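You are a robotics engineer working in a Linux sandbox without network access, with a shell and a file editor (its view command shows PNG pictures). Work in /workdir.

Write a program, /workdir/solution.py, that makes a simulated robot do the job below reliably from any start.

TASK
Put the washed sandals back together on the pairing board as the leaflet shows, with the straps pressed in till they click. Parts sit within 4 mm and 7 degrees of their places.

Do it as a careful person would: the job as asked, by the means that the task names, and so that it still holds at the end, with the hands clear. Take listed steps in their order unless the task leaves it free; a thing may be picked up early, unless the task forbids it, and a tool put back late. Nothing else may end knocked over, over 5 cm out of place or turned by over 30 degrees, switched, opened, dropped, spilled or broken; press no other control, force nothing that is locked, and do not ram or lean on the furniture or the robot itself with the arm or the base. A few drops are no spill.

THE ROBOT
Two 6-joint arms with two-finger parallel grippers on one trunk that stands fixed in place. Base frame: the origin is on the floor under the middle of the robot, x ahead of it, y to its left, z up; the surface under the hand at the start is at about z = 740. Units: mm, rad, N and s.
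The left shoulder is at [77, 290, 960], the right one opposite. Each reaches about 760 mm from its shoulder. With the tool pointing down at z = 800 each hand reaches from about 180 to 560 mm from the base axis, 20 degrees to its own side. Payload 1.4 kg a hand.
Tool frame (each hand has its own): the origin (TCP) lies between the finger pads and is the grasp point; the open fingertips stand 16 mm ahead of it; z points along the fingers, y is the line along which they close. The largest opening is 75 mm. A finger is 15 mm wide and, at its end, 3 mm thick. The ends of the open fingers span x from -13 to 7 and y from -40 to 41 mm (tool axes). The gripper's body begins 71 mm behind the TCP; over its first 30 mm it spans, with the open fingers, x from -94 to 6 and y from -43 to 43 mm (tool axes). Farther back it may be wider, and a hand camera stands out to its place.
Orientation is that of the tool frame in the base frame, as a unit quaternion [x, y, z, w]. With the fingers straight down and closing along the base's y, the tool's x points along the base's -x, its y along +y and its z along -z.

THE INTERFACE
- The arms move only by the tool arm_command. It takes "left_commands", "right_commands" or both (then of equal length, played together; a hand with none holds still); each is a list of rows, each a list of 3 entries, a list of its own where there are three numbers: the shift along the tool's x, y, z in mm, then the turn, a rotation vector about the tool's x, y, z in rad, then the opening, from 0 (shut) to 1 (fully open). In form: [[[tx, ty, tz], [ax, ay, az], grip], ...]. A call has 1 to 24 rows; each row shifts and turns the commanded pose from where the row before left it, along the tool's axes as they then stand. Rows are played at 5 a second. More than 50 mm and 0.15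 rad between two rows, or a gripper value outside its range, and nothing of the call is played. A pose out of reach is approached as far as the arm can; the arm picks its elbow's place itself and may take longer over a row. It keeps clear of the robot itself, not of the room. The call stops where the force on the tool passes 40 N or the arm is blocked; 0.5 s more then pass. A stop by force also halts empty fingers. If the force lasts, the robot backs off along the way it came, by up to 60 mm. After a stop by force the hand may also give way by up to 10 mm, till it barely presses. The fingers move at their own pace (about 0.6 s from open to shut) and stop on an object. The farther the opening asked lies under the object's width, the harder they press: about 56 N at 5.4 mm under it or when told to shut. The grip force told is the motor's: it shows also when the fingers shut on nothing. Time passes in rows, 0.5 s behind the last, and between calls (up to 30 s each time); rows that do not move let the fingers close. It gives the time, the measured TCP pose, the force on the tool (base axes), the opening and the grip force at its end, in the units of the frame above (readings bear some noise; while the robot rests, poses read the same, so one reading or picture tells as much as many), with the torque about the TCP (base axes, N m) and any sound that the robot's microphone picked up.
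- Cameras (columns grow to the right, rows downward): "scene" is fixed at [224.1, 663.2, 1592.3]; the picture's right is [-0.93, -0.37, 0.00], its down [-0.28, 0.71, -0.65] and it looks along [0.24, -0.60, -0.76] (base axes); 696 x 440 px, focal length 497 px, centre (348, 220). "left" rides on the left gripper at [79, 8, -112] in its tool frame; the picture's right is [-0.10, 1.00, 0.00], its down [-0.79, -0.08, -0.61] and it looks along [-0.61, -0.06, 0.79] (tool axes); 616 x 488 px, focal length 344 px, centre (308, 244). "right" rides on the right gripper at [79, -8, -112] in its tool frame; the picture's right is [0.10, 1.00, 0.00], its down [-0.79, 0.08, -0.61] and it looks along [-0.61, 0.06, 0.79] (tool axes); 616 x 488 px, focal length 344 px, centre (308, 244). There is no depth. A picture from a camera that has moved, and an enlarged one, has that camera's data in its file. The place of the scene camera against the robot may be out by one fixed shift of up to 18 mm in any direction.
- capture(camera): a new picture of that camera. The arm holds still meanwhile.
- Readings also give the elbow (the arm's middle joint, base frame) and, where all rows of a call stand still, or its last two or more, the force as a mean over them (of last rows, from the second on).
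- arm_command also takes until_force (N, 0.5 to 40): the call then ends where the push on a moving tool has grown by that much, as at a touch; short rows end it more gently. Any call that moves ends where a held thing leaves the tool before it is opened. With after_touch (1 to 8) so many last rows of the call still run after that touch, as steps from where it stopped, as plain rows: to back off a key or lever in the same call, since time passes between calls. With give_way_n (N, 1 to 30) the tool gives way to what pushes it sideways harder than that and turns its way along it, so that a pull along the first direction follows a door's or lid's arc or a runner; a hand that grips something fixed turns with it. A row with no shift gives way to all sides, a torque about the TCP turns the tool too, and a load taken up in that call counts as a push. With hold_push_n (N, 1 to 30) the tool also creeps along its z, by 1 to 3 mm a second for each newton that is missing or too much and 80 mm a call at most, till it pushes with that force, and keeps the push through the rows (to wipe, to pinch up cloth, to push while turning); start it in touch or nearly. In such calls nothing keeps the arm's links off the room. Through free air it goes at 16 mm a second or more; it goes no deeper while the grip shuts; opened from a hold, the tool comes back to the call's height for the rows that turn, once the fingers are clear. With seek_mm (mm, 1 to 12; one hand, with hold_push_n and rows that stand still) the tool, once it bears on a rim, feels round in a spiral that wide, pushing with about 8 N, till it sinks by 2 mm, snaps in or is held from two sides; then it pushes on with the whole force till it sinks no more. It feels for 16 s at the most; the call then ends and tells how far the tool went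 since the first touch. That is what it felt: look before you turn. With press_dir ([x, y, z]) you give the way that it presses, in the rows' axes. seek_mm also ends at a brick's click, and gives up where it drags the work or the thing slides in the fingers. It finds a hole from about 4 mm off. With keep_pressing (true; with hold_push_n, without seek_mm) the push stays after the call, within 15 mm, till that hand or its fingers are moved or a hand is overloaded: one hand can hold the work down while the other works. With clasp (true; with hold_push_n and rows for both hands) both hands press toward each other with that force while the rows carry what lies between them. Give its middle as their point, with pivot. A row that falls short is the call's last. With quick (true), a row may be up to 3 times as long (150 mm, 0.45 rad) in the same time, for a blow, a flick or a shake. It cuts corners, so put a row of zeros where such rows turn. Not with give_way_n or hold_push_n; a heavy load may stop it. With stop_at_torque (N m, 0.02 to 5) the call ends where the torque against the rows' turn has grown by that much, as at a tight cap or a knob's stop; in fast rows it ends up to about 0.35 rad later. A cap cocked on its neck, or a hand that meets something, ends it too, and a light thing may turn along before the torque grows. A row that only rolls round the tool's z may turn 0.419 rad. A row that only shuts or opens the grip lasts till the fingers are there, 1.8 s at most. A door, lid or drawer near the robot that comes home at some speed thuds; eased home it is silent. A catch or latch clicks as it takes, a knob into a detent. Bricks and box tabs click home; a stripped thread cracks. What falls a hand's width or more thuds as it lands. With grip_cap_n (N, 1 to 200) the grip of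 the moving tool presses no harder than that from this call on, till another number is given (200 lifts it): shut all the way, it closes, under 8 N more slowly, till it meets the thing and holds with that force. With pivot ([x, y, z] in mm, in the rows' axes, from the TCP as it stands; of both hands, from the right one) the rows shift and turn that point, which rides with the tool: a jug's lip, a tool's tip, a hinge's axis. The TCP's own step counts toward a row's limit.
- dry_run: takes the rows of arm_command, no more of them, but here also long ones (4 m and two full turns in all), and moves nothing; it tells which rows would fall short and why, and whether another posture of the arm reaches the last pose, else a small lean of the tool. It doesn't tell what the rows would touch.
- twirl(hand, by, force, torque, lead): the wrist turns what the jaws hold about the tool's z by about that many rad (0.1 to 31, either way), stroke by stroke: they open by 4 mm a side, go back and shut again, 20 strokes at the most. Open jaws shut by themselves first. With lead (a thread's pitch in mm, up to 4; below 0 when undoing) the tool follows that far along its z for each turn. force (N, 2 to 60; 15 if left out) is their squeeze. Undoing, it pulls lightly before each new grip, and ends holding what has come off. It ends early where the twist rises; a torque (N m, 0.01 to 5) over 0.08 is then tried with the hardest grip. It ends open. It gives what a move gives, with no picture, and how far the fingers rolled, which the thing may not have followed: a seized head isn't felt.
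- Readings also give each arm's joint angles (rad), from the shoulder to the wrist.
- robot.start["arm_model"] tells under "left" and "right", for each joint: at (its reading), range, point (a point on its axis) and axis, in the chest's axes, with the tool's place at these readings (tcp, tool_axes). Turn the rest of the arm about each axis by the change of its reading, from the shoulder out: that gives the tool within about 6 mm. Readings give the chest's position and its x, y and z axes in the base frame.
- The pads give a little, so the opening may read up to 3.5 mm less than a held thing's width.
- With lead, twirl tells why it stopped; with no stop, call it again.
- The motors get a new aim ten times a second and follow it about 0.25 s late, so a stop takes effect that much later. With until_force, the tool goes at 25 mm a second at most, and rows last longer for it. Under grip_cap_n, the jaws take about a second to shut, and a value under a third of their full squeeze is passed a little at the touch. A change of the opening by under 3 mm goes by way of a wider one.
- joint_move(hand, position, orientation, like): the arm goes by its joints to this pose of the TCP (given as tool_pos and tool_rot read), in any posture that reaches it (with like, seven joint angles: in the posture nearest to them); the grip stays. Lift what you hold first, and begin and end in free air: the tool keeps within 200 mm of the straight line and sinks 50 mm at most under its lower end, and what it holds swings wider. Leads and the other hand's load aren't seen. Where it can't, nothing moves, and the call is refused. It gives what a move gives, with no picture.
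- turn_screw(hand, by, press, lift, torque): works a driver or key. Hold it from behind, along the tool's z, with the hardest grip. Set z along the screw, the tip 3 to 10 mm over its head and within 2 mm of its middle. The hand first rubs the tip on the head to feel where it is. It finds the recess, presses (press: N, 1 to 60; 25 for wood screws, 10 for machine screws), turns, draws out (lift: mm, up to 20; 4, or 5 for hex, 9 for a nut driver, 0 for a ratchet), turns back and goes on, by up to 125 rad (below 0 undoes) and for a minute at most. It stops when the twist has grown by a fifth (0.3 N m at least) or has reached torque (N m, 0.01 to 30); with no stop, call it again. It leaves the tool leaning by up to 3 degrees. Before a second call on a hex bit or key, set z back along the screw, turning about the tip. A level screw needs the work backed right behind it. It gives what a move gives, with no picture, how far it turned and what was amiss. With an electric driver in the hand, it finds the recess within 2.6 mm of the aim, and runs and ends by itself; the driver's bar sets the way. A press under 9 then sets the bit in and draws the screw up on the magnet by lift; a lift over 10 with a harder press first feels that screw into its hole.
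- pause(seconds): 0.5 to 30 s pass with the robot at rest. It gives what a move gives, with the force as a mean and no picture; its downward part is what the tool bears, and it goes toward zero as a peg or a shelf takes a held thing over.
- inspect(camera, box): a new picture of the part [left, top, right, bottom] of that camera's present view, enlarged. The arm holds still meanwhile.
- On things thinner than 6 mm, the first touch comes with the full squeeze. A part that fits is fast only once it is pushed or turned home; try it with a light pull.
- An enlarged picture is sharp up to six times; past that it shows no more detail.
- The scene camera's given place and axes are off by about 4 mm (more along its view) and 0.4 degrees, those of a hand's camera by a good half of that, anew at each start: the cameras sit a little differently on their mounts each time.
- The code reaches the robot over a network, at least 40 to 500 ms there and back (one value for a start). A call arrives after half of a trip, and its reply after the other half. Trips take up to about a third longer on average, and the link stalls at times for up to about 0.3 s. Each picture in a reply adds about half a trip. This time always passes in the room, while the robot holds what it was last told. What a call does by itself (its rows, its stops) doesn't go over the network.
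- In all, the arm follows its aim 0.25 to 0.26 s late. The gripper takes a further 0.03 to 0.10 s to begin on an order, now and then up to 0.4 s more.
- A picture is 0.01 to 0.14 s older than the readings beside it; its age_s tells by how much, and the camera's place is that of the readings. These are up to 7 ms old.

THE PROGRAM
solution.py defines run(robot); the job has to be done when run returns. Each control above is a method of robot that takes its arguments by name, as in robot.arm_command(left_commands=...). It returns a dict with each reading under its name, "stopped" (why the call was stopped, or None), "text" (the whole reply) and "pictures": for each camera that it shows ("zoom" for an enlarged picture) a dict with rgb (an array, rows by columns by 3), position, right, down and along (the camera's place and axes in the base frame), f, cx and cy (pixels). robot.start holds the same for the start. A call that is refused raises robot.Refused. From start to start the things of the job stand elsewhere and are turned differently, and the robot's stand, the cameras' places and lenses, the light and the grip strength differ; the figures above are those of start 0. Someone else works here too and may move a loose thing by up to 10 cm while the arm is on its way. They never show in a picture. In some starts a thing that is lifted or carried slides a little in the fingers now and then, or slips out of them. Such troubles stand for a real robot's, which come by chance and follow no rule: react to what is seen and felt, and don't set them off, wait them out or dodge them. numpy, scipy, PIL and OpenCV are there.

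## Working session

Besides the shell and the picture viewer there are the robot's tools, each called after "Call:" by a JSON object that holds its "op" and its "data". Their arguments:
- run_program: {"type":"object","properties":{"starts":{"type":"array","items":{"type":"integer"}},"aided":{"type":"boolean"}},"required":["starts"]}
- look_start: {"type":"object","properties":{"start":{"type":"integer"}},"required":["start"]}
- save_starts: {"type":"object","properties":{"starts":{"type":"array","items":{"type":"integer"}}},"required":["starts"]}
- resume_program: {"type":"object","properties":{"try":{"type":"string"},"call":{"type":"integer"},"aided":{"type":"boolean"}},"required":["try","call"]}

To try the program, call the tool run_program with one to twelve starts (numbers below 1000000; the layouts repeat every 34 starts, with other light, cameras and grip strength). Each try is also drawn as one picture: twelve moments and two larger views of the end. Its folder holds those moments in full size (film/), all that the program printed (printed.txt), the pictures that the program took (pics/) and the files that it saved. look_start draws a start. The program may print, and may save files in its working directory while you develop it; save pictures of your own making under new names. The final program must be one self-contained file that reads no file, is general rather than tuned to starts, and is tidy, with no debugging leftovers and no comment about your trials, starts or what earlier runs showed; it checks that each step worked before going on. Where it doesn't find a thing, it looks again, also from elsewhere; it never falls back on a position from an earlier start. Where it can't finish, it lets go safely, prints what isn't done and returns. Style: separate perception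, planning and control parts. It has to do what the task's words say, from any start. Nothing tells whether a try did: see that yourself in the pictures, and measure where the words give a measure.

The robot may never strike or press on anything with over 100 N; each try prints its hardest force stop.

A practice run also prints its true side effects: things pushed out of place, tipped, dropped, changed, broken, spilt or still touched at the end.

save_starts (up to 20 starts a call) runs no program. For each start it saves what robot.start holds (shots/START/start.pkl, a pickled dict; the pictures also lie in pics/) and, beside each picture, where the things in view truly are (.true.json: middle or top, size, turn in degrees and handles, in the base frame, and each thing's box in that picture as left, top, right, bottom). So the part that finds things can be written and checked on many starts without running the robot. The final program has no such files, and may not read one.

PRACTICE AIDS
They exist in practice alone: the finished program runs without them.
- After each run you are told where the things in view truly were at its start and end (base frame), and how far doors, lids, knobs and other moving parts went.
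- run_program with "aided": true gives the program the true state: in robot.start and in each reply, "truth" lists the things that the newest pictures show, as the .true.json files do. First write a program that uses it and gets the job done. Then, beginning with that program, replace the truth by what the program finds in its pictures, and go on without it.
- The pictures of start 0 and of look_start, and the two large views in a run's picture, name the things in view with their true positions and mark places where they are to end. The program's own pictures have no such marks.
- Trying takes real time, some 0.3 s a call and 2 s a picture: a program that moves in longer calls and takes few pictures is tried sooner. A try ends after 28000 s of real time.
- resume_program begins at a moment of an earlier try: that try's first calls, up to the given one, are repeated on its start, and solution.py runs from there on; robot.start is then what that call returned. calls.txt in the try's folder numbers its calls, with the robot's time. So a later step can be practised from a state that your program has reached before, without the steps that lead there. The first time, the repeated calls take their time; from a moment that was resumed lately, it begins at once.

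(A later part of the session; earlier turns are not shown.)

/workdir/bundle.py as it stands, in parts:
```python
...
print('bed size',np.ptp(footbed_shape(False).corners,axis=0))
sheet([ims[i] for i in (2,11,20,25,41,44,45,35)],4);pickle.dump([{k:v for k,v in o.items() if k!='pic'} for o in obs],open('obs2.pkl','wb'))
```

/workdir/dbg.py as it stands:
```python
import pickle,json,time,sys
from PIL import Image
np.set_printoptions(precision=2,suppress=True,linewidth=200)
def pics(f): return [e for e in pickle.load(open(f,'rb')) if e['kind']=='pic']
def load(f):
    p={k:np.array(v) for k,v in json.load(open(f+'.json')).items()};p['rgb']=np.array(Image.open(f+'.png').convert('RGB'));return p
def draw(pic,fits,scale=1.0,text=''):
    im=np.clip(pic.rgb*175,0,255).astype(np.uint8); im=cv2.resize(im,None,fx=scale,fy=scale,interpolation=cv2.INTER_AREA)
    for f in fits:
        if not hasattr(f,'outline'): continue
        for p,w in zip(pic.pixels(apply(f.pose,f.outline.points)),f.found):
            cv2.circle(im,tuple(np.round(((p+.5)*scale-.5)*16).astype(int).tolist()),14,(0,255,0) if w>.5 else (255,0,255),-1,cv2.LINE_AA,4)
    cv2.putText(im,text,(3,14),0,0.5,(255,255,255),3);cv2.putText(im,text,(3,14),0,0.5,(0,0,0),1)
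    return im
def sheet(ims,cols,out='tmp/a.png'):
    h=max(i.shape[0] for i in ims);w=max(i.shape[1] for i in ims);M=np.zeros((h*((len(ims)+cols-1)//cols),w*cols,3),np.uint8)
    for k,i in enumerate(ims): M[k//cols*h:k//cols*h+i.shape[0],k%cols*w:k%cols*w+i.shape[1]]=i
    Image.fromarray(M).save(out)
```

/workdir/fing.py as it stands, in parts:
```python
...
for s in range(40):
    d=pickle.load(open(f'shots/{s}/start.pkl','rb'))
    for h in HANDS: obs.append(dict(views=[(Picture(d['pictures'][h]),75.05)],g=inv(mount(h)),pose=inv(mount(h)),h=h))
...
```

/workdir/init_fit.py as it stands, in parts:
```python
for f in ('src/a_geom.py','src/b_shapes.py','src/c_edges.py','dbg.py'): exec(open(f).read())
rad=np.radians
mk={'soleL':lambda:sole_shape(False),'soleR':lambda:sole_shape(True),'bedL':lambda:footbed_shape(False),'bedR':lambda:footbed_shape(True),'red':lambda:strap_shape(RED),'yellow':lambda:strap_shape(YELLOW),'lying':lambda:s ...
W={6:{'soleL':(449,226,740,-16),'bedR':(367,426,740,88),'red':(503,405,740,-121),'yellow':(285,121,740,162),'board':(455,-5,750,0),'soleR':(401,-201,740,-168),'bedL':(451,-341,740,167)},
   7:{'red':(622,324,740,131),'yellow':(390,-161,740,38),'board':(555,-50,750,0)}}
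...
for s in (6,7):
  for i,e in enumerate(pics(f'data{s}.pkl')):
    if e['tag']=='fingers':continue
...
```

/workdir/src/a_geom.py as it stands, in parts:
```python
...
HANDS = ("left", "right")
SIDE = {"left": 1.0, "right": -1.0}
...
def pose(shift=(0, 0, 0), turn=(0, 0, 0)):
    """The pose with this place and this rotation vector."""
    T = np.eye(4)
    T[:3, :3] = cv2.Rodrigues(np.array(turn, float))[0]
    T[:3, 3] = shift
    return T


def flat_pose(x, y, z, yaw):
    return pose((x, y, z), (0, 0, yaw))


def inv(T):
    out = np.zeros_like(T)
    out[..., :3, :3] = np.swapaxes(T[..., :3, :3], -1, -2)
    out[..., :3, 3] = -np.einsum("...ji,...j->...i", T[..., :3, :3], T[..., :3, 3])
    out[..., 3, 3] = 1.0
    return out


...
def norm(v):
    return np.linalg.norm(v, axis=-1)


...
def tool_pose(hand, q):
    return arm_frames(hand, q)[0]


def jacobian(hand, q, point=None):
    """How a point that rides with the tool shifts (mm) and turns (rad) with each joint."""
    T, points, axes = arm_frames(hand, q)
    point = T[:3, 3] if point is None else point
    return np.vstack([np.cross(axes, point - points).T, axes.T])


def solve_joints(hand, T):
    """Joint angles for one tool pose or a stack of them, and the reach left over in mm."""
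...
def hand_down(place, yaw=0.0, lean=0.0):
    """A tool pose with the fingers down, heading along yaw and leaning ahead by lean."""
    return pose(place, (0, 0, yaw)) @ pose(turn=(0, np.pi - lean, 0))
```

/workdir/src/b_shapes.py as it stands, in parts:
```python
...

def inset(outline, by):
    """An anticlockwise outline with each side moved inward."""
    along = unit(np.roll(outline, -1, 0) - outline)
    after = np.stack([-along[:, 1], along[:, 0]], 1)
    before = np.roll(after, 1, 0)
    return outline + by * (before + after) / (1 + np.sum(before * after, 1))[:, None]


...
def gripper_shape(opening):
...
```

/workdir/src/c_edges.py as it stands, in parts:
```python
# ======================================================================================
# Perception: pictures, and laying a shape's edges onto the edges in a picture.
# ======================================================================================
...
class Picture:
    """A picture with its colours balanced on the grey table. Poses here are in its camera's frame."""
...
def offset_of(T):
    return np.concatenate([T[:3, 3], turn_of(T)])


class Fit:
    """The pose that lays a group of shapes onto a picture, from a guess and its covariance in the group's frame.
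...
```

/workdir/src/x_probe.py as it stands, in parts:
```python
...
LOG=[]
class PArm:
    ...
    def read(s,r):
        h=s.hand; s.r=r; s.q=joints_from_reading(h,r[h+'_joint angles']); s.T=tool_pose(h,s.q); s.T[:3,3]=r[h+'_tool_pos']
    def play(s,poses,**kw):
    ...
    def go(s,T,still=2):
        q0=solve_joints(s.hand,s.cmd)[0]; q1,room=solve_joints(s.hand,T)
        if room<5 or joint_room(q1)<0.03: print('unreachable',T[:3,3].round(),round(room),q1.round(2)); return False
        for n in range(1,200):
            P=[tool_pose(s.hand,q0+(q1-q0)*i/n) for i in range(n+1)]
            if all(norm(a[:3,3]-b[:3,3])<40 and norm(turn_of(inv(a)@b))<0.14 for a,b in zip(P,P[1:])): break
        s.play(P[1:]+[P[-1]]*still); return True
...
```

```bash
cd /workdir; python3 - <<'E'
s=open('src/b_shapes.py').read()
a=s.index('PEGS = ');b=s.index('\n\ndef inset')
s=s[:a]+'''PEGS = np.array([(-101.7, 0.4), (-60.0, 32.8), (-59.3, -32.8), (69.6, 32.0), (69.6, -42.6), (101.9, -9.9)])
PEG_RADIUS, PEG_HEIGHT = 3.3, 9.0
# Sections of a finger in the tool frame: z, x from, x to, y from, y to (y counted from the jaw).
FINGER = np.array([(-69.0, -80.0, 8.0, 4.0, 24.0), (-52.0, -68.7, 7.8, 4.2, 22.2),
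                   (-13.5, -29.4, 6.85, 0.5, 7.1), (14.1, -6.5, 6.4, -0.2, 2.5)])
'''+s[b:]
open('src/b_shapes.py','w').write(s)
s=open('src/a_geom.py').read()
s+='''def camera_mount(hand):
    """The hand camera's nominal pose in the tool frame; its axes are right, down and along."""
    s = SIDE[hand]
    axes = np.array([[-0.0976 * s, 0.9952, 0.0], [-0.787, -0.0771 * s, -0.6121], [-0.6092, -0.0597 * s, 0.7908]])
    return pose((79.5, 7.85 * s, -111.7), Rotation.from_matrix(axes.T).as_rotvec())


'''
open('src/a_geom.py','w').write(s)
E
cat > errfit.py <<'E'
for f in ('src/a_geom.py','src/b_shapes.py','src/c_edges.py','dbg.py'): exec(open(f).read())
from scipy.optimize import least_squares
src=open('init_fit.py').read();exec(src[src.index('rad='):src.index('obs=[]')])
obs=pickle.load(open('obs2.pkl','rb'))
def cov(h):
    A=np.eye(6);A[:3,3:]=np.cross(np.eye(3),camera_mount(h)[:3,3]);return A@np.diag([2.5,1.6,2.5,.003,.003,.003])**2@A.T
for s in (6,7):
    d=pickle.load(open(f'shots/{s}/start.pkl','rb'))
    M={h:inv(Fit(Picture(d['pictures'][h]),[(gripper_shape(75.05),np.eye(4))],inv(camera_mount(h)),cov(h),[],(20,8,4)).pose) for h in HANDS}
    O=[o for o in obs if o['s']==s and o['tag']!='lying']
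    for o in O:
        f=Fit(Picture(o['e']['pic']),[(mk[o['tag']](),np.eye(4))],o['pose'],np.diag([20,20,20,.2,.2,.2])**2,[(gripper_shape(75),inv(M[o['e']['hand']]))],(12,6,3))
        o['pose']=f.pose;C=np.linalg.inv(f.sharpness);o['sd']=np.sqrt(np.diag(C));o['L']=np.linalg.cholesky(np.linalg.inv(C+np.diag([1,1,1,.003,.003,.003])**2)).T
    def res(p,raw=False):
        r=[]
        for o in O:
            e=o['e'];h=e['hand'];b=p[3:9] if h=='left' else p[9:15];w=W[s][o['tag']]
            T=flat_pose(w[0]+p[0],w[1]+p[1],752,p[2]) if o['tag']=='board' else flat_pose(*w[:3],rad(w[3]))
            x=offset_of(inv(o['pose'])@inv(tool_pose(h,solve_joints(h,e['T'])[0]+b)@M[h])@T)
            if raw: print(h[0],o['tag'].ljust(6),e['q'],T[:3,:3]@x[:3],T[:3,:3]@x[3:]*57.3,'sd %.1f %.1f'%(norm(o['sd'][:3]),norm(o['sd'][3:])*57))
            r.append(o['L']@x)
        return np.r_[np.ravel(r),p[3:]/.03]
    p=least_squares(res,np.zeros(15),x_scale=[1,1]+[.003]*13,loss='soft_l1').x;print(p[:2],p[2]*57.3,p[3:].reshape(2,6)*57.3);res(p,True)
for s in (6,7):
    D=np.array([solve_joints(e['hand'],e['cmd'])[0]-e['q'] for e in pickle.load(open(f'data{s}.pkl','rb')) if e['kind']=='move'])*1000
    print('cmd-read mrad',D.mean(0),D.std(0),abs(D).max(0))
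E
python3 errfit.py | cut -c1-120
```

```text
[2.41 3.  ] -0.2714573254359616 [[-0.43  0.6  -0.61  0.8   1.22  0.11]
 [-0.71 -0.23  0.38 -0.13  1.17 -1.23]]
l soleL  [-0.37  0.45  1.54  1.17  0.16  1.47] [-0.27 -0.13 -0.09] [-0.05  0.18 -0.47] sd 0.3 0.5
l soleL  [ 0.13  0.63  1.18  1.46 -0.31  1.99] [ 3.45 -1.26  1.63] [-0.21 -0.33 -0.36] sd 0.4 0.3
l soleL  [ 0.02  0.25  1.74  1.04 -0.24  1.08] [-0.15 -0.19 -0.39] [-0.18  0.27 -0.01] sd 0.4 0.3
l soleL  [-0.14 -0.25  2.29  0.69 -0.07  0.13] [ 0.03  0.37 -2.26] [-0.17 -0.05 -0.11] sd 0.5 0.2
l soleL  [-0.38  0.19  1.8   0.97  0.19 -0.86] [-0.03  1.98 -0.67] [-0.07 -0.   -0.08] sd 0.4 0.3
l soleL  [-0.03  0.57  1.36  1.24 -0.16 -1.3 ] [ 2.43 -1.22  0.99] [ 0.02 -0.26 -0.27] sd 0.2 0.4
l soleL  [-0.51  0.57  1.27  1.37  0.32 -1.8 ] [2.92 0.54 0.19] [ 0.17 -0.34 -0.22] sd 0.4 0.3
l bedR   [0.18 0.17 1.93 1.02 0.19 1.75] [ 1.1  -5.06  5.15] [ 1.77 -3.24 -0.25] sd 0.4 0.9
l bedR   [ 0.67  0.14  1.91  1.09 -0.25  1.46] [ 1.43 -5.13  3.45] [-0.48 -2.46  0.01] sd 0.8 0.5
l bedR   [0.29 0.58 1.36 1.38 0.05 0.3 ] [ 3.43 -3.99  4.24] [-0.43 -0.93  0.46] sd 0.3 0.9
l bedR   [ 0.7  -0.41  2.39  0.84 -0.27  0.65] [ 0.79 -7.22  0.37] [-0.96 -1.88 -0.42] sd 0.5 0.8
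l bedR   [ 0.23 -0.14  2.16  0.88  0.13 -0.54] [-2.08 -6.31  3.97] [-1.82 -1.99 -0.3 ] sd 0.9 0.6
l bedR   [ 0.55  0.41  1.6   1.21 -0.13 -1.  ] [ 4.57 -5.43  7.57] [-3.01 -3.54  0.29] sd 0.5 0.7
l bedR   [-0.01  0.2   1.81  1.15  0.33 -1.57] [ 0.48 -8.09  7.56] [-1.61 -0.1   0.13] sd 0.7 0.5
l red    [ 0.33  0.73  0.98  1.44 -0.25  1.65] [ 2.81 -3.45  1.4 ] [-0.15  0.13 -0.52] sd 0.3 0.2
l red    [ 0.43  0.35  1.6   0.96 -0.35  0.94] [ 1.57 -4.87 -0.43] [ 0.15  0.95 -0.2 ] sd 0.3 0.3
l red    [ 0.21  0.44  1.45  0.98 -0.   -0.02] [ 0.03 -2.26  0.86] [-0.36  0.21 -0.09] sd 0.3 0.1
l red    [ 0.08  0.46  1.41  1.05  0.27 -0.91] [ 0.11 -1.76  0.27] [-0.64 -0.18  0.19] sd 0.3 0.2
l yellow [-0.97  0.34  1.82  1.09  0.15  0.89] [ 4.92  4.51 -3.51] [ 1.03 -0.72  0.32] sd 0.4 0.3
l yellow [-0.4  -0.01  2.03  1.09 -0.33  1.48] [ 0.28  0.58 -2.72] [ 0.7  -0.44 -0.18] sd 0.3 0.2
l yellow [-0.61 -0.15  2.17  0.9  -0.13  0.48] [ 1.53  4.07 -3.42] [ 0.78 -0.14  0.35] sd 0.3 0.2
l yellow [-0.6   0.56  1.48  1.29 -0.06 -0.26] [ 3.5   0.26 -1.46] [ 0.11 -0.85  0.09] sd 0.2 0.2
l yellow [-0.93 -0.41  2.35  0.85  0.24 -0.56] [ 3.33  4.89 -4.59] [ 0.6  -0.26  0.1 ] sd 0.3 0.2
l yellow [-0.84  0.01  2.02  1.03  0.24 -1.28] [ 1.54  3.14 -2.53] [ 0.21 -0.07 -0.13] sd 0.3 0.2
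l yellow [-0.32  0.07  2.09  0.96 -0.16 -1.56] [ 1.21  0.61 -1.71] [-0.21 -0.3   0.03] sd 0.4 0.3
l board  [-0.42  0.66  1.21  1.13 -0.31  1.13] [0.61 0.37 0.09] [ 0.38  0.1  -0.41] sd 0.3 0.2
l board  [-0.51  0.27  1.79  0.68 -0.12  0.26] [ 1.42  3.29 -2.67] [0.21 0.19 0.03] sd 0.4 0.2
l board  [-0.8   0.39  1.59  0.83  0.3  -0.74] [ 1.12  4.82 -2.04] [0.55 0.17 0.12] sd 0.4 0.2
l board  [-0.41  0.49  1.52  0.83 -0.23 -0.43] [0.21 1.98 0.41] [ 0.21  0.07 -0.07] sd 0.7 0.3
l board  [-0.65  0.98  0.58  1.49  0.15 -1.16] [3.15 1.39 0.09] [0.62 0.07 0.25] sd 0.5 0.3
r board  [ 0.39  0.65  1.23  1.13  0.31 -1.15] [-1.48 -1.19 -0.59] [-0.18  0.1   0.11] sd 0.3 0.3
r board  [ 0.49  0.25  1.82  0.68  0.14 -0.28] [-0.98 -1.43 -0.5 ] [-0.04 -0.1  -0.23] sd 0.4 0.2
r board  [ 0.78  0.36  1.65  0.81 -0.29  0.72] [-1.74 -0.94  0.03] [ 0.07  0.06 -0.05] sd 0.4 0.2
r board  [0.39 0.48 1.55 0.81 0.24 0.41] [ 0.16 -1.34  1.19] [0.09 0.04 0.38] sd 0.7 0.3
r board  [ 0.64  0.92  0.71  1.43 -0.15  1.15] [-2.56 -2.92 -0.85] [-0.55  0.41 -0.22] sd 0.4 0.3
r soleR  [ 0.26  0.35  1.65  1.15 -0.    1.51] [ 0.83 -0.03 -0.02] [-0.07 -0.22 -0.54] sd 0.3 0.4
r soleR  [0.28 0.65 1.23 1.42 0.   0.09] [ 4.62  1.24 -1.41] [ 0.17 -0.85 -0.28] sd 0.3 0.7
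r soleR  [ 0.31  0.34  1.69  1.13  0.   -1.36] [ 0.03  1.62 -0.67] [ 0.06 -0.11  0.06] sd 0.3 0.3
r bedL   [-0.13  0.49  1.44  1.19 -0.    1.57] [1.93 3.59 3.73] [-3.33  0.02  0.51] sd 0.4 0.7
r bedL   [-0.07  0.49  1.49  1.19 -0.   -1.32] [1.78 1.33 2.8 ] [ 3.59 -1.34  0.03] sd 0.4 0.7
[ 4.06 -0.28] -0.20302392208329673 [[-0.28  0.13 -0.15  0.16  1.11  1.  ]
 [ 0.8  -1.09  0.85 -1.3  -1.19 -1.57]]
l red    [ 0.34  0.75  1.25  0.95 -0.46  1.12] [-0.24 -1.8   1.07] [-0.44  0.03  0.12] sd 0.3 0.2
l red    [-0.23  0.66  1.46  0.72  0.4  -0.86] [-1.98 -1.31 -3.97] [-4.05  4.38  0.03] sd 0.4 0.5
l red    [ 0.04  0.4   1.87  0.37 -0.01  0.02] [-1.77 -3.37  0.39] [-0.54  0.18 -0.35] sd 0.3 0.1
r yellow [ 0.17 -0.34  2.64  0.38  0.22 -0.42] [ 0.77 -0.24  2.77] [-0.23 -0.46 -0.23] sd 0.3 0.2
r yellow [ 0.9   0.45  1.76  1.05 -0.49  1.83] [-0.42 -0.11 -3.26] [-2.65 -1.95 -0.64] sd 0.5 0.6
r yellow [-0.04  0.18  2.08  0.84  0.42 -1.42] [0.32 0.61 0.73] [-0.08 -0.74 -0.06] sd 0.3 0.2
l board  [-0.68  0.47  1.26  1.05  0.08  0.87] [-1.43 -0.7   0.7 ] [ 0.22 -0.19  0.09] sd 0.6 0.3
l board  [-0.58  0.56  1.09  1.14 -0.05  0.21] [ 0.88 -0.63 -0.29] [ 0.03 -0.17 -0.19] sd 0.6 0.3
l board  [-0.48  0.64  0.95  1.22 -0.22 -0.47] [0.75 0.18 1.15] [ 0.34  0.09 -0.05] sd 0.6 0.3
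l board  [-0.58  0.27  1.67  0.68 -0.1  -1.07] [ 2.22  2.46 -1.01] [0.2  0.04 0.08] sd 0.5 0.3
l board  [-0.61  0.29  1.6   0.72 -0.05 -1.49] [1.89 2.35 0.22] [0.13 0.05 0.24] sd 0.5 0.3
l board  [-0.52  0.77  1.16  0.81 -0.27  0.95] [ 0.83  0.07 -0.93] [ 0.27 -0.11  0.01] sd 0.3 0.2
r board  [ 0.47  0.26  1.56  0.96  0.   -1.06] [-2.14  0.19  1.23] [-0.12 -0.1  -0.07] sd 0.7 0.3
r board  [ 0.39  0.38  1.36  1.07  0.12 -0.39] [-0.77 -0.31  1.11] [-0.17  0.22 -0.01] sd 0.6 0.3
r board  [0.28 0.49 1.19 1.18 0.28 0.27] [ 0.14 -0.39 -1.03] [ 0.01 -0.17  0.04] sd 0.6 0.3
r board  [ 0.68  0.49  1.18  1.18 -0.2   0.64] [-2.35  2.05 -2.12] [-0.41  0.3  -0.03] sd 0.5 0.3
r board  [0.35 0.12 1.84 0.69 0.19 0.87] [-0.48  0.02  0.52] [-0.35 -0.09 -0.02] sd 0.5 0.3
r board  [0.39 0.12 1.8  0.7  0.16 1.29] [-0.53 -2.62  0.32] [-0.49  0.23 -0.37] sd 0.5 0.3
r board  [ 0.34  0.61  1.42  0.76  0.33 -1.12] [-0.09 -0.61 -2.45] [ 0.14 -0.27  0.07] sd 0.4 0.2
cmd-read mrad [ 0.87  1.28 -3.57 -1.71  1.29 -2.29] [ 6.21 20.72 18.59 13.53 11.06 13.55] [12.6  31.14 38.9  22.28 20.29
cmd-read mrad [ 1.34  1.38 -5.66 -0.2   0.23  2.84] [ 5.15 18.58 14.93 13.44 13.45 12.67] [13.93 26.18 29.4  22.23 19.97
```

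```bash
cd /workdir
cat > src/x_run.py <<'E'
def run(robot):
    L=PArm(robot,'left')
    L.go(hand_down((500,120,870),-1.2,0.35))
    q=solve_joints('left',L.cmd)[0]
    def step(d,n=1):
        nonlocal q
        for i in range(n):
            q=q+d*np.array([1,1,-1,1,1,1]); L.play([tool_pose('left',q)]*1)
    step(0,3);step(.003,22);step(0,2);step(-.003,30);step(0,2)
    for d in (.004,.004,-.002,.01,-.004):
        q=q+d*np.array([1,1,-1,1,1,1])
        L.play([tool_pose('left',q+np.array([.5,1,-1,.8,.8,.8])*a*(-1)**k) for k,a in enumerate(np.linspace(.05,.0,20))]); step(0)
    pickle.dump(LOG,open('log.pkl','wb'))
E
cat src/a_geom.py src/x_probe.py src/x_run.py > solution.py
```

```text
(no output)
```

Call:
{"op": "run_program", "data": {"starts": [6,9,12], "aided": true}}

```text
start 6: the program ran to its end; ended at 104 s after 70 calls; force stops 0; side effects: none; picture: runs/009_start6/film.png
truly, at the start (base frame, mm): left sandal sole middle [449.0, 226.0, 748.0], turned -16.0 degrees; left cork footbed middle [451.0, -341.0, 747.0], turned 167.0 degrees; right sandal sole middle [401.0, -201.0, 748.0], turned -168.0 degrees; right cork footbed middle [367.0, 426.0, 747.0], turned 88.0 degrees; yellow toe strap middle [285.0, 121.0, 764.0], turned 162.0 degrees; red instep strap middle [503.0, 405.0, 772.0], turned -121.0 degrees; yellow toe strap middle [293.0, -14.0, 764.0], turned 167.0 degrees; red instep strap middle [667.0, -353.0, 772.0], turned 172.0 degrees; leaflet middle [669.0, -5.0, 883.0], turned -89.0 degrees
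truly, at the end (base frame, mm): left sandal sole middle [449.0, 226.0, 748.0], turned -16.0 degrees; left cork footbed middle [451.0, -341.0, 747.0], turned 167.0 degrees; right sandal sole middle [401.0, -201.0, 748.0], turned -168.0 degrees; right cork footbed middle [367.0, 426.0, 747.0], turned 88.0 degrees; yellow toe strap middle [285.0, 121.0, 764.0], turned 162.0 degrees; red instep strap middle [503.0, 405.0, 772.0], turned -121.0 degrees; yellow toe strap middle [293.0, -14.0, 764.0], turned 167.0 degrees; red instep strap middle [667.0, -353.0, 772.0], turned 172.0 degrees; leaflet middle [669.0, -5.0, 883.0], turned -89.0 degrees

start 9: the program ran to its end; ended at 85 s after 70 calls; force stops 0; side effects: none; picture: runs/009_start9/film.png
truly, at the start (base frame, mm): left sandal sole middle [491.0, 336.0, 748.0], turned -9.0 degrees; left cork footbed middle [466.0, -307.0, 747.0], turned 0.0 degrees; right sandal sole middle [480.0, -125.0, 748.0], turned 0.0 degrees; right cork footbed middle [418.0, 559.0, 747.0], turned 106.0 degrees; yellow toe strap middle [494.0, -41.0, 765.0], turned -85.0 degrees; red instep strap middle [667.0, 413.0, 772.0], turned 65.0 degrees; yellow toe strap middle [348.0, 274.0, 764.0], turned -5.0 degrees; red instep strap middle [646.0, -223.0, 772.0], turned -159.0 degrees; steel sieve middle [395.0, -535.0, 748.0], turned -90.0 degrees; wooden draining board middle [540.0, -535.0, 748.0], turned -90.0 degrees; blue roller brush middle [573.0, -535.0, 771.0], turned -90.0 degrees; leaflet middle [721.0, 99.0, 883.0], turned -91.0 degrees
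truly, at the end (base frame, mm): left sandal sole middle [491.0, 336.0, 748.0], turned -9.0 degrees; left cork footbed middle [466.0, -307.0, 747.0], turned 0.0 degrees; right sandal sole middle [480.0, -125.0, 748.0], turned 0.0 degrees; right cork footbed middle [418.0, 559.0, 747.0], turned 106.0 degrees; yellow toe strap middle [494.0, -41.0, 765.0], turned -85.0 degrees; yellow toe strap middle [348.0, 274.0, 764.0], turned -5.0 degrees; red instep strap middle [646.0, -223.0, 772.0], turned -159.0 degrees; leaflet middle [721.0, 99.0, 883.0], turned -91.0 degrees; steel sieve middle [395.0, -535.0, 748.0], turned -90.0 degrees; wooden draining board middle [540.0, -535.0, 748.0], turned -90.0 degrees; blue roller brush middle [573.0, -535.0, 771.0], turned -90.0 degrees

start 12: the program ran to its end; ended at 76 s after 70 calls; force stops 0; side effects: none; picture: runs/009_start12/film.png
truly, at the start (base frame, mm): left sandal sole middle [424.0, 289.0, 748.0], turned -38.0 degrees; left cork footbed middle [531.0, -355.0, 747.0], turned 169.0 degrees; right sandal sole middle [514.0, -157.0, 748.0], turned 176.0 degrees; right cork footbed middle [459.0, 490.0, 747.0], turned -33.0 degrees; yellow toe strap middle [401.0, 18.0, 764.0], turned 173.0 degrees; red instep strap middle [595.0, 267.0, 772.0], turned -122.0 degrees; yellow toe strap middle [482.0, -263.0, 764.0], turned -99.0 degrees; red instep strap middle [605.0, -255.0, 772.0], turned 65.0 degrees; steel sieve middle [445.0, -585.0, 748.0], turned -90.0 degrees; red drain bung middle [542.0, -585.0, 760.0], turned -90.0 degrees; wooden draining board middle [590.0, -585.0, 748.0], turned -90.0 degrees
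truly, at the end (base frame, mm): left sandal sole middle [424.0, 289.0, 748.0], turned -38.0 degrees; left cork footbed middle [531.0, -355.0, 747.0], turned 169.0 degrees; right sandal sole middle [514.0, -157.0, 748.0], turned 176.0 degrees; right cork footbed middle [459.0, 490.0, 747.0], turned -33.0 degrees; yellow toe strap middle [401.0, 18.0, 764.0], turned 173.0 degrees; red instep strap middle [595.0, 267.0, 772.0], turned -122.0 degrees; yellow toe strap middle [482.0, -263.0, 764.0], turned -99.0 degrees; red instep strap middle [605.0, -255.0, 772.0], turned 65.0 degrees; leaflet middle [769.0, 72.0, 883.0], turned -89.0 degrees; steel sieve middle [445.0, -585.0, 748.0], turned -90.0 degrees; red drain bung middle [542.0, -585.0, 760.0], turned -90.0 degrees; wooden draining board middle [590.0, -585.0, 748.0], turned -90.0 degrees
```

```bash
cd /workdir; python3 -c "import matplotlib; print(matplotlib.__version__)"; cat > plotj.py <<'E'
exec(open('src/a_geom.py').read());exec(open('dbg.py').read())
import glob
ims=[]
for f in sys.argv[1:]:
    E=[e for e in pickle.load(open(f+'/log.pkl','rb')) if e['kind']=='move']
    C=np.array([solve_joints('left',e['cmd'])[0] for e in E])*1000;Q=np.array([solve_joints('left',e['T'])[0] for e in E])*1000
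    Q-=C[0];C=C-C[0]
    for j in range(6):
        im=np.full((260,300,3),255,np.uint8)
        for v in range(-80,81,10): cv2.line(im,(0,int(130-v*1.7)),(300,int(130-v*1.7)),(225,225,225))
        for A,c in ((C,(0,0,255)),(Q,(255,0,0))): cv2.polylines(im,[np.c_[np.arange(len(A))*4,130-A[:,j]*1.7].astype(np.int32)],False,c,1,cv2.LINE_AA)
        ims.append(im)
sheet(ims,6)
E
python3 plotj.py $(ls -d runs/* | tail -3)
```

```text
Traceback (most recent call last):
  File "<string>", line 1, in <module>
    import matplotlib; print(matplotlib.__version__)
    ^^^^^^^^^^^^^^^^^
ModuleNotFoundError: No module named 'matplotlib'
```

View /workdir/tmp/a.png

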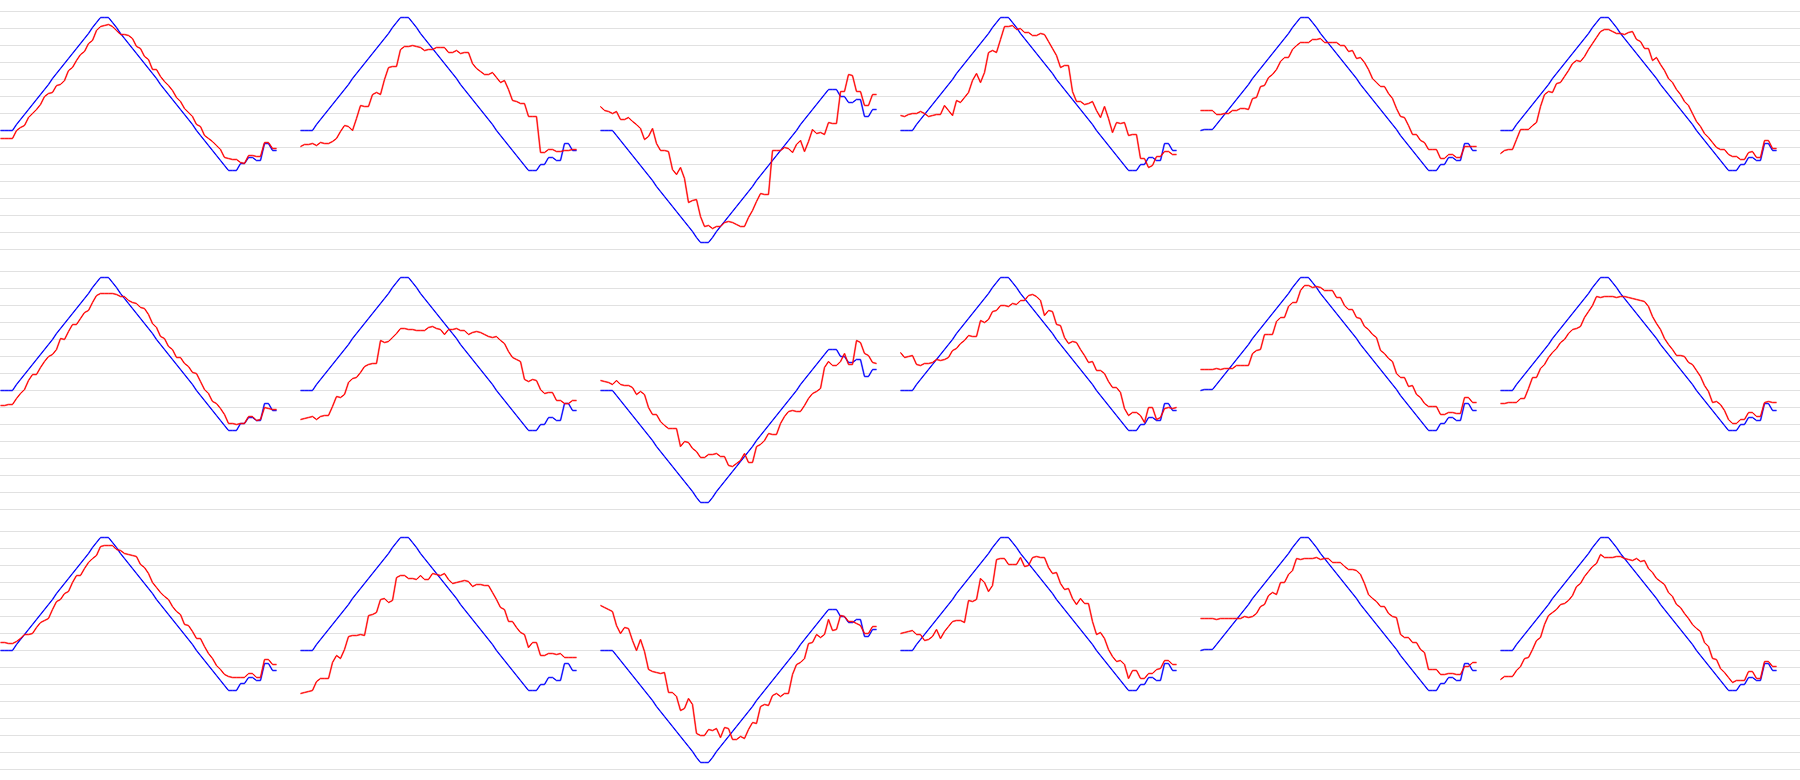

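```bash
cd /workdir; cat > chk.py <<'E'
exec(open('src/a_geom.py').read());exec(open('dbg.py').read())
for f in sys.argv[1:]:
    E=[e for e in pickle.load(open(f+'/log.pkl','rb')) if e['kind']=='move']
    C=np.array([solve_joints('left',e['cmd'])[0] for e in E]);Q=np.array([e['q'] for e in E])
    tau=np.array([-jacobian('left',e['q']).T@np.r_[np.array(e['F'])/1000,e['M']] for e in E])
    print(f)
    for j in range(6):
        k=np.polyfit((C-Q)[:,j],tau[:,j],1);print(j,'K %.1f b %.2f res %.2f'%(k[0],k[1],np.std(np.polyval(k,(C-Q)[:,j])-tau[:,j])),'tau range',tau[:,j].min().round(2),tau[:,j].max().round(2))
    for j in (1,2,3): print(j,' '.join('%d'%round(x) for x in (C-Q)[:,j]*1000))
E
python3 chk.py $(ls -d runs/* | tail -3)
```

```text
runs/009_start12
0 K 47.4 b -0.01 res 0.22 tau range -0.74 0.62
1 K -22.2 b -0.17 res 0.37 tau range -1.25 1.18
2 K 77.5 b 0.16 res 0.55 tau range -2.17 2.03
3 K -68.8 b -0.21 res 0.54 tau range -1.62 1.55
4 K 10.1 b 0.01 res 0.09 tau range -0.33 0.27
5 K 20.5 b 0.01 res 0.07 tau range -0.27 0.27
1 9 9 9 9 12 15 18 21 22 23 21 22 25 28 28 22 25 28 26 27 30 23 22 24 27 19 17 17 14 13 10 7 4 1 -2 -5 -8 -9 -12 -15 -18 -21 -24 -22 -21 -21 -24 -27 -30 -31 -32 -34 -31 -31 -30 -32 -35 -32 -32 -32 -8 -8 -4 -4 -6 -6 3 3 -1 -1
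2 -12 -12 -12 -12 -15 -15 -16 -19 -20 -21 -21 -22 -23 -26 -28 -24 -27 -28 -24 -27 -28 -21 -19 -22 -25 -15 -12 -12 -9 -6 -3 0 3 6 7 10 13 16 14 8 11 13 16 -4 -3 -1 2 5 8 11 14 15 14 16 13 16 19 19 19 19 -1 -1 -17 -17 -3 -3 -2 -2 -7 -7
3 -10 -9 -9 -9 -6 -4 -1 2 5 8 11 12 15 18 17 19 20 18 15 18 21 16 13 15 18 12 7 7 4 1 -2 -4 -7 -8 -9 -12 -15 -18 -16 -12 -11 -14 -17 -6 -2 -5 -7 -10 -13 -14 -15 -18 -16 -14 -17 -20 -23 -21 -21 -21 -4 -4 5 5 -4 -4 1 1 0 0
runs/009_start6
0 K 39.6 b -0.03 res 0.23 tau range -0.76 0.72
1 K -18.3 b -0.11 res 0.36 tau range -1.15 0.99
2 K 84.0 b 0.23 res 0.58 tau range -2.09 1.71
3 K -57.6 b -0.35 res 0.77 tau range -1.52 1.3
4 K 10.9 b 0.05 res 0.11 tau range -0.33 0.28
5 K 18.0 b 0.02 res 0.08 tau range -0.23 0.26
1 16 16 16 16 19 22 23 26 26 23 26 28 22 22 25 26 27 27 30 33 22 25 28 29 30 31 31 31 28 25 22 19 16 13 10 7 4 1 -2 -5 -8 -11 -12 -15 -18 -21 -24 -25 -28 -31 -31 -34 -30 -29 -32 -33 -26 -29 -29 -29 -20 -18 -14 -14 -11 -11 -1 -1 -5 -5
2 -3 -3 -3 -3 -6 -9 -11 -14 -17 -18 -21 -24 -15 -12 -15 -18 -20 -19 -22 -25 -18 -19 -22 -25 -28 -29 -29 -29 -26 -22 -17 -14 -11 -8 -5 0 3 4 7 1 4 4 7 6 9 6 5 8 11 12 12 15 11 10 13 16 5 8 7 7 1 1 0 0 -12 -12 -11 -11 -5 -5
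3 -24 -21 -21 -21 -14 -10 -7 -4 -2 1 4 7 6 4 5 8 9 9 12 15 9 10 12 13 16 17 17 17 12 8 3 0 -3 -6 -9 -12 -8 -9 -12 -8 -10 -6 -9 -10 -13 -11 -10 -13 -16 -12 -13 -15 -13 -12 -15 -18 -9 -10 -10 -10 -4 -4 -6 -6 -1 -1 1 1 -2 -2
runs/009_start9
0 K 39.5 b 0.09 res 0.29 tau range -0.66 0.83
1 K -21.0 b -0.18 res 0.34 tau range -1.34 0.88
2 K 81.0 b 0.17 res 0.42 tau range -2.25 1.66
3 K -64.7 b -0.25 res 0.60 tau range -1.57 1.3
4 K 8.5 b 0.02 res 0.12 tau range -0.3 0.36
5 K 14.9 b 0.01 res 0.06 tau range -0.25 0.29
1 26 26 26 26 24 24 25 28 22 23 25 24 19 22 25 26 29 21 24 27 23 25 28 29 21 24 24 24 21 18 15 12 9 6 3 0 -3 -4 -7 -10 -13 -16 -19 -20 -23 -26 -29 -32 -30 -31 -27 -28 -26 -29 -30 -28 -29 -27 -27 -27 -16 -16 -12 -12 -13 -13 -3 -3 -7 -7
2 -28 -28 -28 -28 -20 -18 -19 -22 -20 -23 -24 -26 -16 -16 -19 -20 -23 -16 -19 -22 -20 -21 -22 -25 -18 -21 -21 -19 -16 -13 -12 -7 -4 -3 0 3 6 9 12 14 4 6 9 12 11 12 15 18 9 12 8 11 7 9 12 9 12 10 8 8 1 1 -5 -5 -3 -3 -4 -4 -4 -4
3 -9 -9 -9 -9 -6 -3 0 3 6 9 12 15 13 11 14 17 20 12 15 18 11 14 17 20 12 15 15 15 12 9 6 3 0 -3 -6 -9 -12 -13 -14 -17 -11 -11 -14 -15 -13 -16 -17 -20 -13 -12 -12 -15 -11 -10 -13 -11 -14 -10 -10 -10 -6 -6 0 0 -4 -4 -1 -1 -3 -3
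```

```bash
cd /workdir; cat > src/x_run.py <<'E'
def run(robot):
    np.set_printoptions(precision=1,suppress=True,linewidth=200)
    L=PArm(robot,'left')
    L.go(hand_down((500,120,870),-1.2,0.35))
    q0=solve_joints('left',L.cmd)[0]
    def fused():
        r=L.r;J=jacobian('left',L.q);T=tool_pose('left',L.q)
        e=np.r_[r['left_tool_pos']-T[:3,3],(Rotation.from_quat(r['left_tool_rot'])*Rotation.from_matrix(T[:3,:3]).inv()).as_rotvec()]
        w=1/np.array([.12,.12,.12,.0007,.0007,.0007])**2
        return L.q+np.linalg.solve(J.T@(J*w[:,None])+np.eye(6)/.0006**2,J.T@(w*e))
    rng=np.random.default_rng(0)
    B=np.array([30,80,65,55,45,40])*1e-3
    for name,m in (('wrist',[0,0,0,1,1,1]),('all',[1,1,-1,1,1,1]),('all+',[1,1,1,1,1,1])):
        m=np.array(m)
        for pat in ((1,1,0),(1,1,.66,.33,0),(1.3,0)):
            D=[];X=[]
            for i in range(9):
                q=q0+abs(m)*rng.uniform(-.004,.004,6)
                L.play([tool_pose('left',q-B*m*a) for a in pat]); D.append(q-fused()); X.append(L.cmd[:3,3]-L.T[:3,3])
            D=np.array(D[1:])*1000;print(name,pat,D.mean(0),D.std(0),np.std(X[1:],0))
            a=L.T.copy();L.read(robot.pause(seconds=2));print('   creep',L.T[:3,3]-a[:3,3])
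    for i in range(3):
        r=robot.joint_move(hand='left',position=(L.cmd[:3,3]+[0,0,2*i]).tolist(),orientation=Rotation.from_matrix(L.cmd[:3,:3]).as_quat().tolist());t=r['clock']-L.r['clock'];L.read(r);print('jm',t,L.T[:3,3]-L.cmd[:3,3])
E
cat src/a_geom.py src/x_probe.py src/x_run.py > solution.py
```

```text
(no output)
```

Call:
{"op": "run_program", "data": {"starts": [6,12], "aided": true}}

```text
start 6: the program crashed; ended at 111 s after 62 calls; force stops 0; side effects: none; picture: runs/010_start6/film.png
truly, at the start (base frame, mm): left sandal sole middle [449.0, 226.0, 748.0], turned -16.0 degrees; left cork footbed middle [451.0, -341.0, 747.0], turned 167.0 degrees; right sandal sole middle [401.0, -201.0, 748.0], turned -168.0 degrees; right cork footbed middle [367.0, 426.0, 747.0], turned 88.0 degrees; yellow toe strap middle [285.0, 121.0, 764.0], turned 162.0 degrees; red instep strap middle [503.0, 405.0, 772.0], turned -121.0 degrees; yellow toe strap middle [293.0, -14.0, 764.0], turned 167.0 degrees; red instep strap middle [667.0, -353.0, 772.0], turned 172.0 degrees; leaflet middle [669.0, -5.0, 883.0], turned -89.0 degrees
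truly, at the end (base frame, mm): left sandal sole middle [449.0, 226.0, 748.0], turned -16.0 degrees; left cork footbed middle [451.0, -341.0, 747.0], turned 167.0 degrees; right sandal sole middle [401.0, -201.0, 748.0], turned -168.0 degrees; right cork footbed middle [367.0, 426.0, 747.0], turned 88.0 degrees; yellow toe strap middle [285.0, 121.0, 764.0], turned 162.0 degrees; red instep strap middle [503.0, 405.0, 772.0], turned -121.0 degrees; yellow toe strap middle [293.0, -14.0, 764.0], turned 167.0 degrees; red instep strap middle [667.0, -353.0, 772.0], turned 172.0 degrees; leaflet middle [669.0, -5.0, 883.0], turned -89.0 degrees
wrist (1, 1, 0) [ 6.1 14.7 -2.7 17.6 15.1 14.2] [0.5 0.5 0.2 2.7 1.1 2.2] [0.7 0.4 0.2]
   creep [-2.   2.6 -0.7]
wrist (1, 1, 0.66, 0.33, 0) [ 4.1 12.4 -0.9 12.8 11.5 13. ] [0.3 0.6 0.8 4.3 1.4 1.7] [0.9 0.4 0.2]
   creep [ 0.1  0.7 -0.4]
wrist (1.3, 0) [ 3.1 11.  -0.  14.3 12.7 12.2] [0.5 0.3 0.8 3.5 1.4 2.4] [0.8 0.4 0.4]
   creep [-2.1  1.5 -0.4]
all (1, 1, 0) [ 11.2  32.4 -23.1  17.1  14.9  14. ] [1.6 3.  6.6 4.3 1.5 2.1] [1.  0.9 1.5]
   creep [ 1.3  3.7 -1.3]
all (1, 1, 0.66, 0.33, 0) [  7.6  25.2 -18.6  13.2  11.1  10.9] [2.  2.3 1.5 4.  2.3 2.8] [0.7 1.2 1.3]
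   creep [-0.6  2.1 -1.4]
all (1.3, 0) [  8.5  26.4 -15.6  11.2  13.5  10.3] [2.8 2.2 6.9 2.1 2.9 2.7] [1.1 1.4 1.2]
   creep [ 0.   1.6 -1.6]
Traceback (most recent call last):
  File "solution.py", line 221, in run
    L.play([tool_pose('left',q-B*m*a) for a in pat]); D.append(q-fused()); X.append(L.cmd[:3,3]-L.T[:3,3])
    ~~~~~~^^^^^^^^^^^^^^^^^^^^^^^^^^^^^^^^^^^^^^^^^^
  File "solution.py", line 183, in play
    r=s.robot.arm_command(**{s.hand+'_commands':rows},**kw); s.read(r)
Refused: row 1 steps farther than a row can; nothing moved

start 12: the program crashed; ended at 87 s after 62 calls; force stops 0; side effects: none; picture: runs/010_start12/film.png
truly, at the start (base frame, mm): left sandal sole middle [424.0, 289.0, 748.0], turned -38.0 degrees; left cork footbed middle [531.0, -355.0, 747.0], turned 169.0 degrees; right sandal sole middle [514.0, -157.0, 748.0], turned 176.0 degrees; right cork footbed middle [459.0, 490.0, 747.0], turned -33.0 degrees; yellow toe strap middle [401.0, 18.0, 764.0], turned 173.0 degrees; red instep strap middle [595.0, 267.0, 772.0], turned -122.0 degrees; yellow toe strap middle [482.0, -263.0, 764.0], turned -99.0 degrees; red instep strap middle [605.0, -255.0, 772.0], turned 65.0 degrees; steel sieve middle [445.0, -585.0, 748.0], turned -90.0 degrees; red drain bung middle [542.0, -585.0, 760.0], turned -90.0 degrees; wooden draining board middle [590.0, -585.0, 748.0], turned -90.0 degrees
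truly, at the end (base frame, mm): left sandal sole middle [424.0, 289.0, 748.0], turned -38.0 degrees; left cork footbed middle [531.0, -355.0, 747.0], turned 169.0 degrees; right sandal sole middle [514.0, -157.0, 748.0], turned 176.0 degrees; right cork footbed middle [459.0, 490.0, 747.0], turned -33.0 degrees; yellow toe strap middle [401.0, 18.0, 764.0], turned 173.0 degrees; red instep strap middle [595.0, 267.0, 772.0], turned -122.0 degrees; yellow toe strap middle [482.0, -263.0, 764.0], turned -99.0 degrees; red instep strap middle [605.0, -255.0, 772.0], turned 65.0 degrees; leaflet middle [769.0, 72.0, 883.0], turned -89.0 degrees; steel sieve middle [445.0, -585.0, 748.0], turned -90.0 degrees; red drain bung middle [542.0, -585.0, 760.0], turned -90.0 degrees; wooden draining board middle [590.0, -585.0, 748.0], turned -90.0 degrees
wrist (1, 1, 0) [ 2.9 10.5 -9.6 23.7 16.8 13.6] [0.1 0.2 0.2 2.1 1.4 1.4] [0.5 0.2 0.1]
   creep [-0.8  0.8 -0.4]
wrist (1, 1, 0.66, 0.33, 0) [ 3.5  8.9 -7.1 18.3 13.1 12.7] [0.8 0.6 1.8 5.1 2.1 1.9] [1.  0.6 0.3]
   creep [-2.1  1.7  0. ]
wrist (1.3, 0) [ 1.9  8.  -2.1 17.2 15.  11.4] [0.6 0.3 0.5 2.4 1.4 2.1] [0.5 0.3 0.2]
   creep [-1.   1.  -0.3]
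all (1, 1, 0) [ 10.2  30.7 -23.9  19.2  15.1  15.5] [ 3.3  8.9 13.7  4.4  1.3  3.8] [2.  1.6 0.9]
   creep [ 1.2  2.7 -2.5]
all (1, 1, 0.66, 0.33, 0) [  4.   26.6 -26.   20.4  15.9   9.4] [1.4 4.5 7.4 5.7 2.  1.9] [0.8 0.7 0.9]
   creep [-0.3  0.8 -1.1]
all (1.3, 0) [  9.6  28.3 -26.8  18.7  16.3  12.3] [ 2.7 10.6 19.6  8.5  1.8  3.6] [3.  1.4 1.5]
   creep [ 0.8  3.4 -2.7]
Traceback (most recent call last):
  File "solution.py", line 221, in run
    L.play([tool_pose('left',q-B*m*a) for a in pat]); D.append(q-fused()); X.append(L.cmd[:3,3]-L.T[:3,3])
    ~~~~~~^^^^^^^^^^^^^^^^^^^^^^^^^^^^^^^^^^^^^^^^^^
  File "solution.py", line 183, in play
    r=s.robot.arm_command(**{s.hand+'_commands':rows},**kw); s.read(r)
Refused: row 1 steps farther than a row can; nothing moved
```

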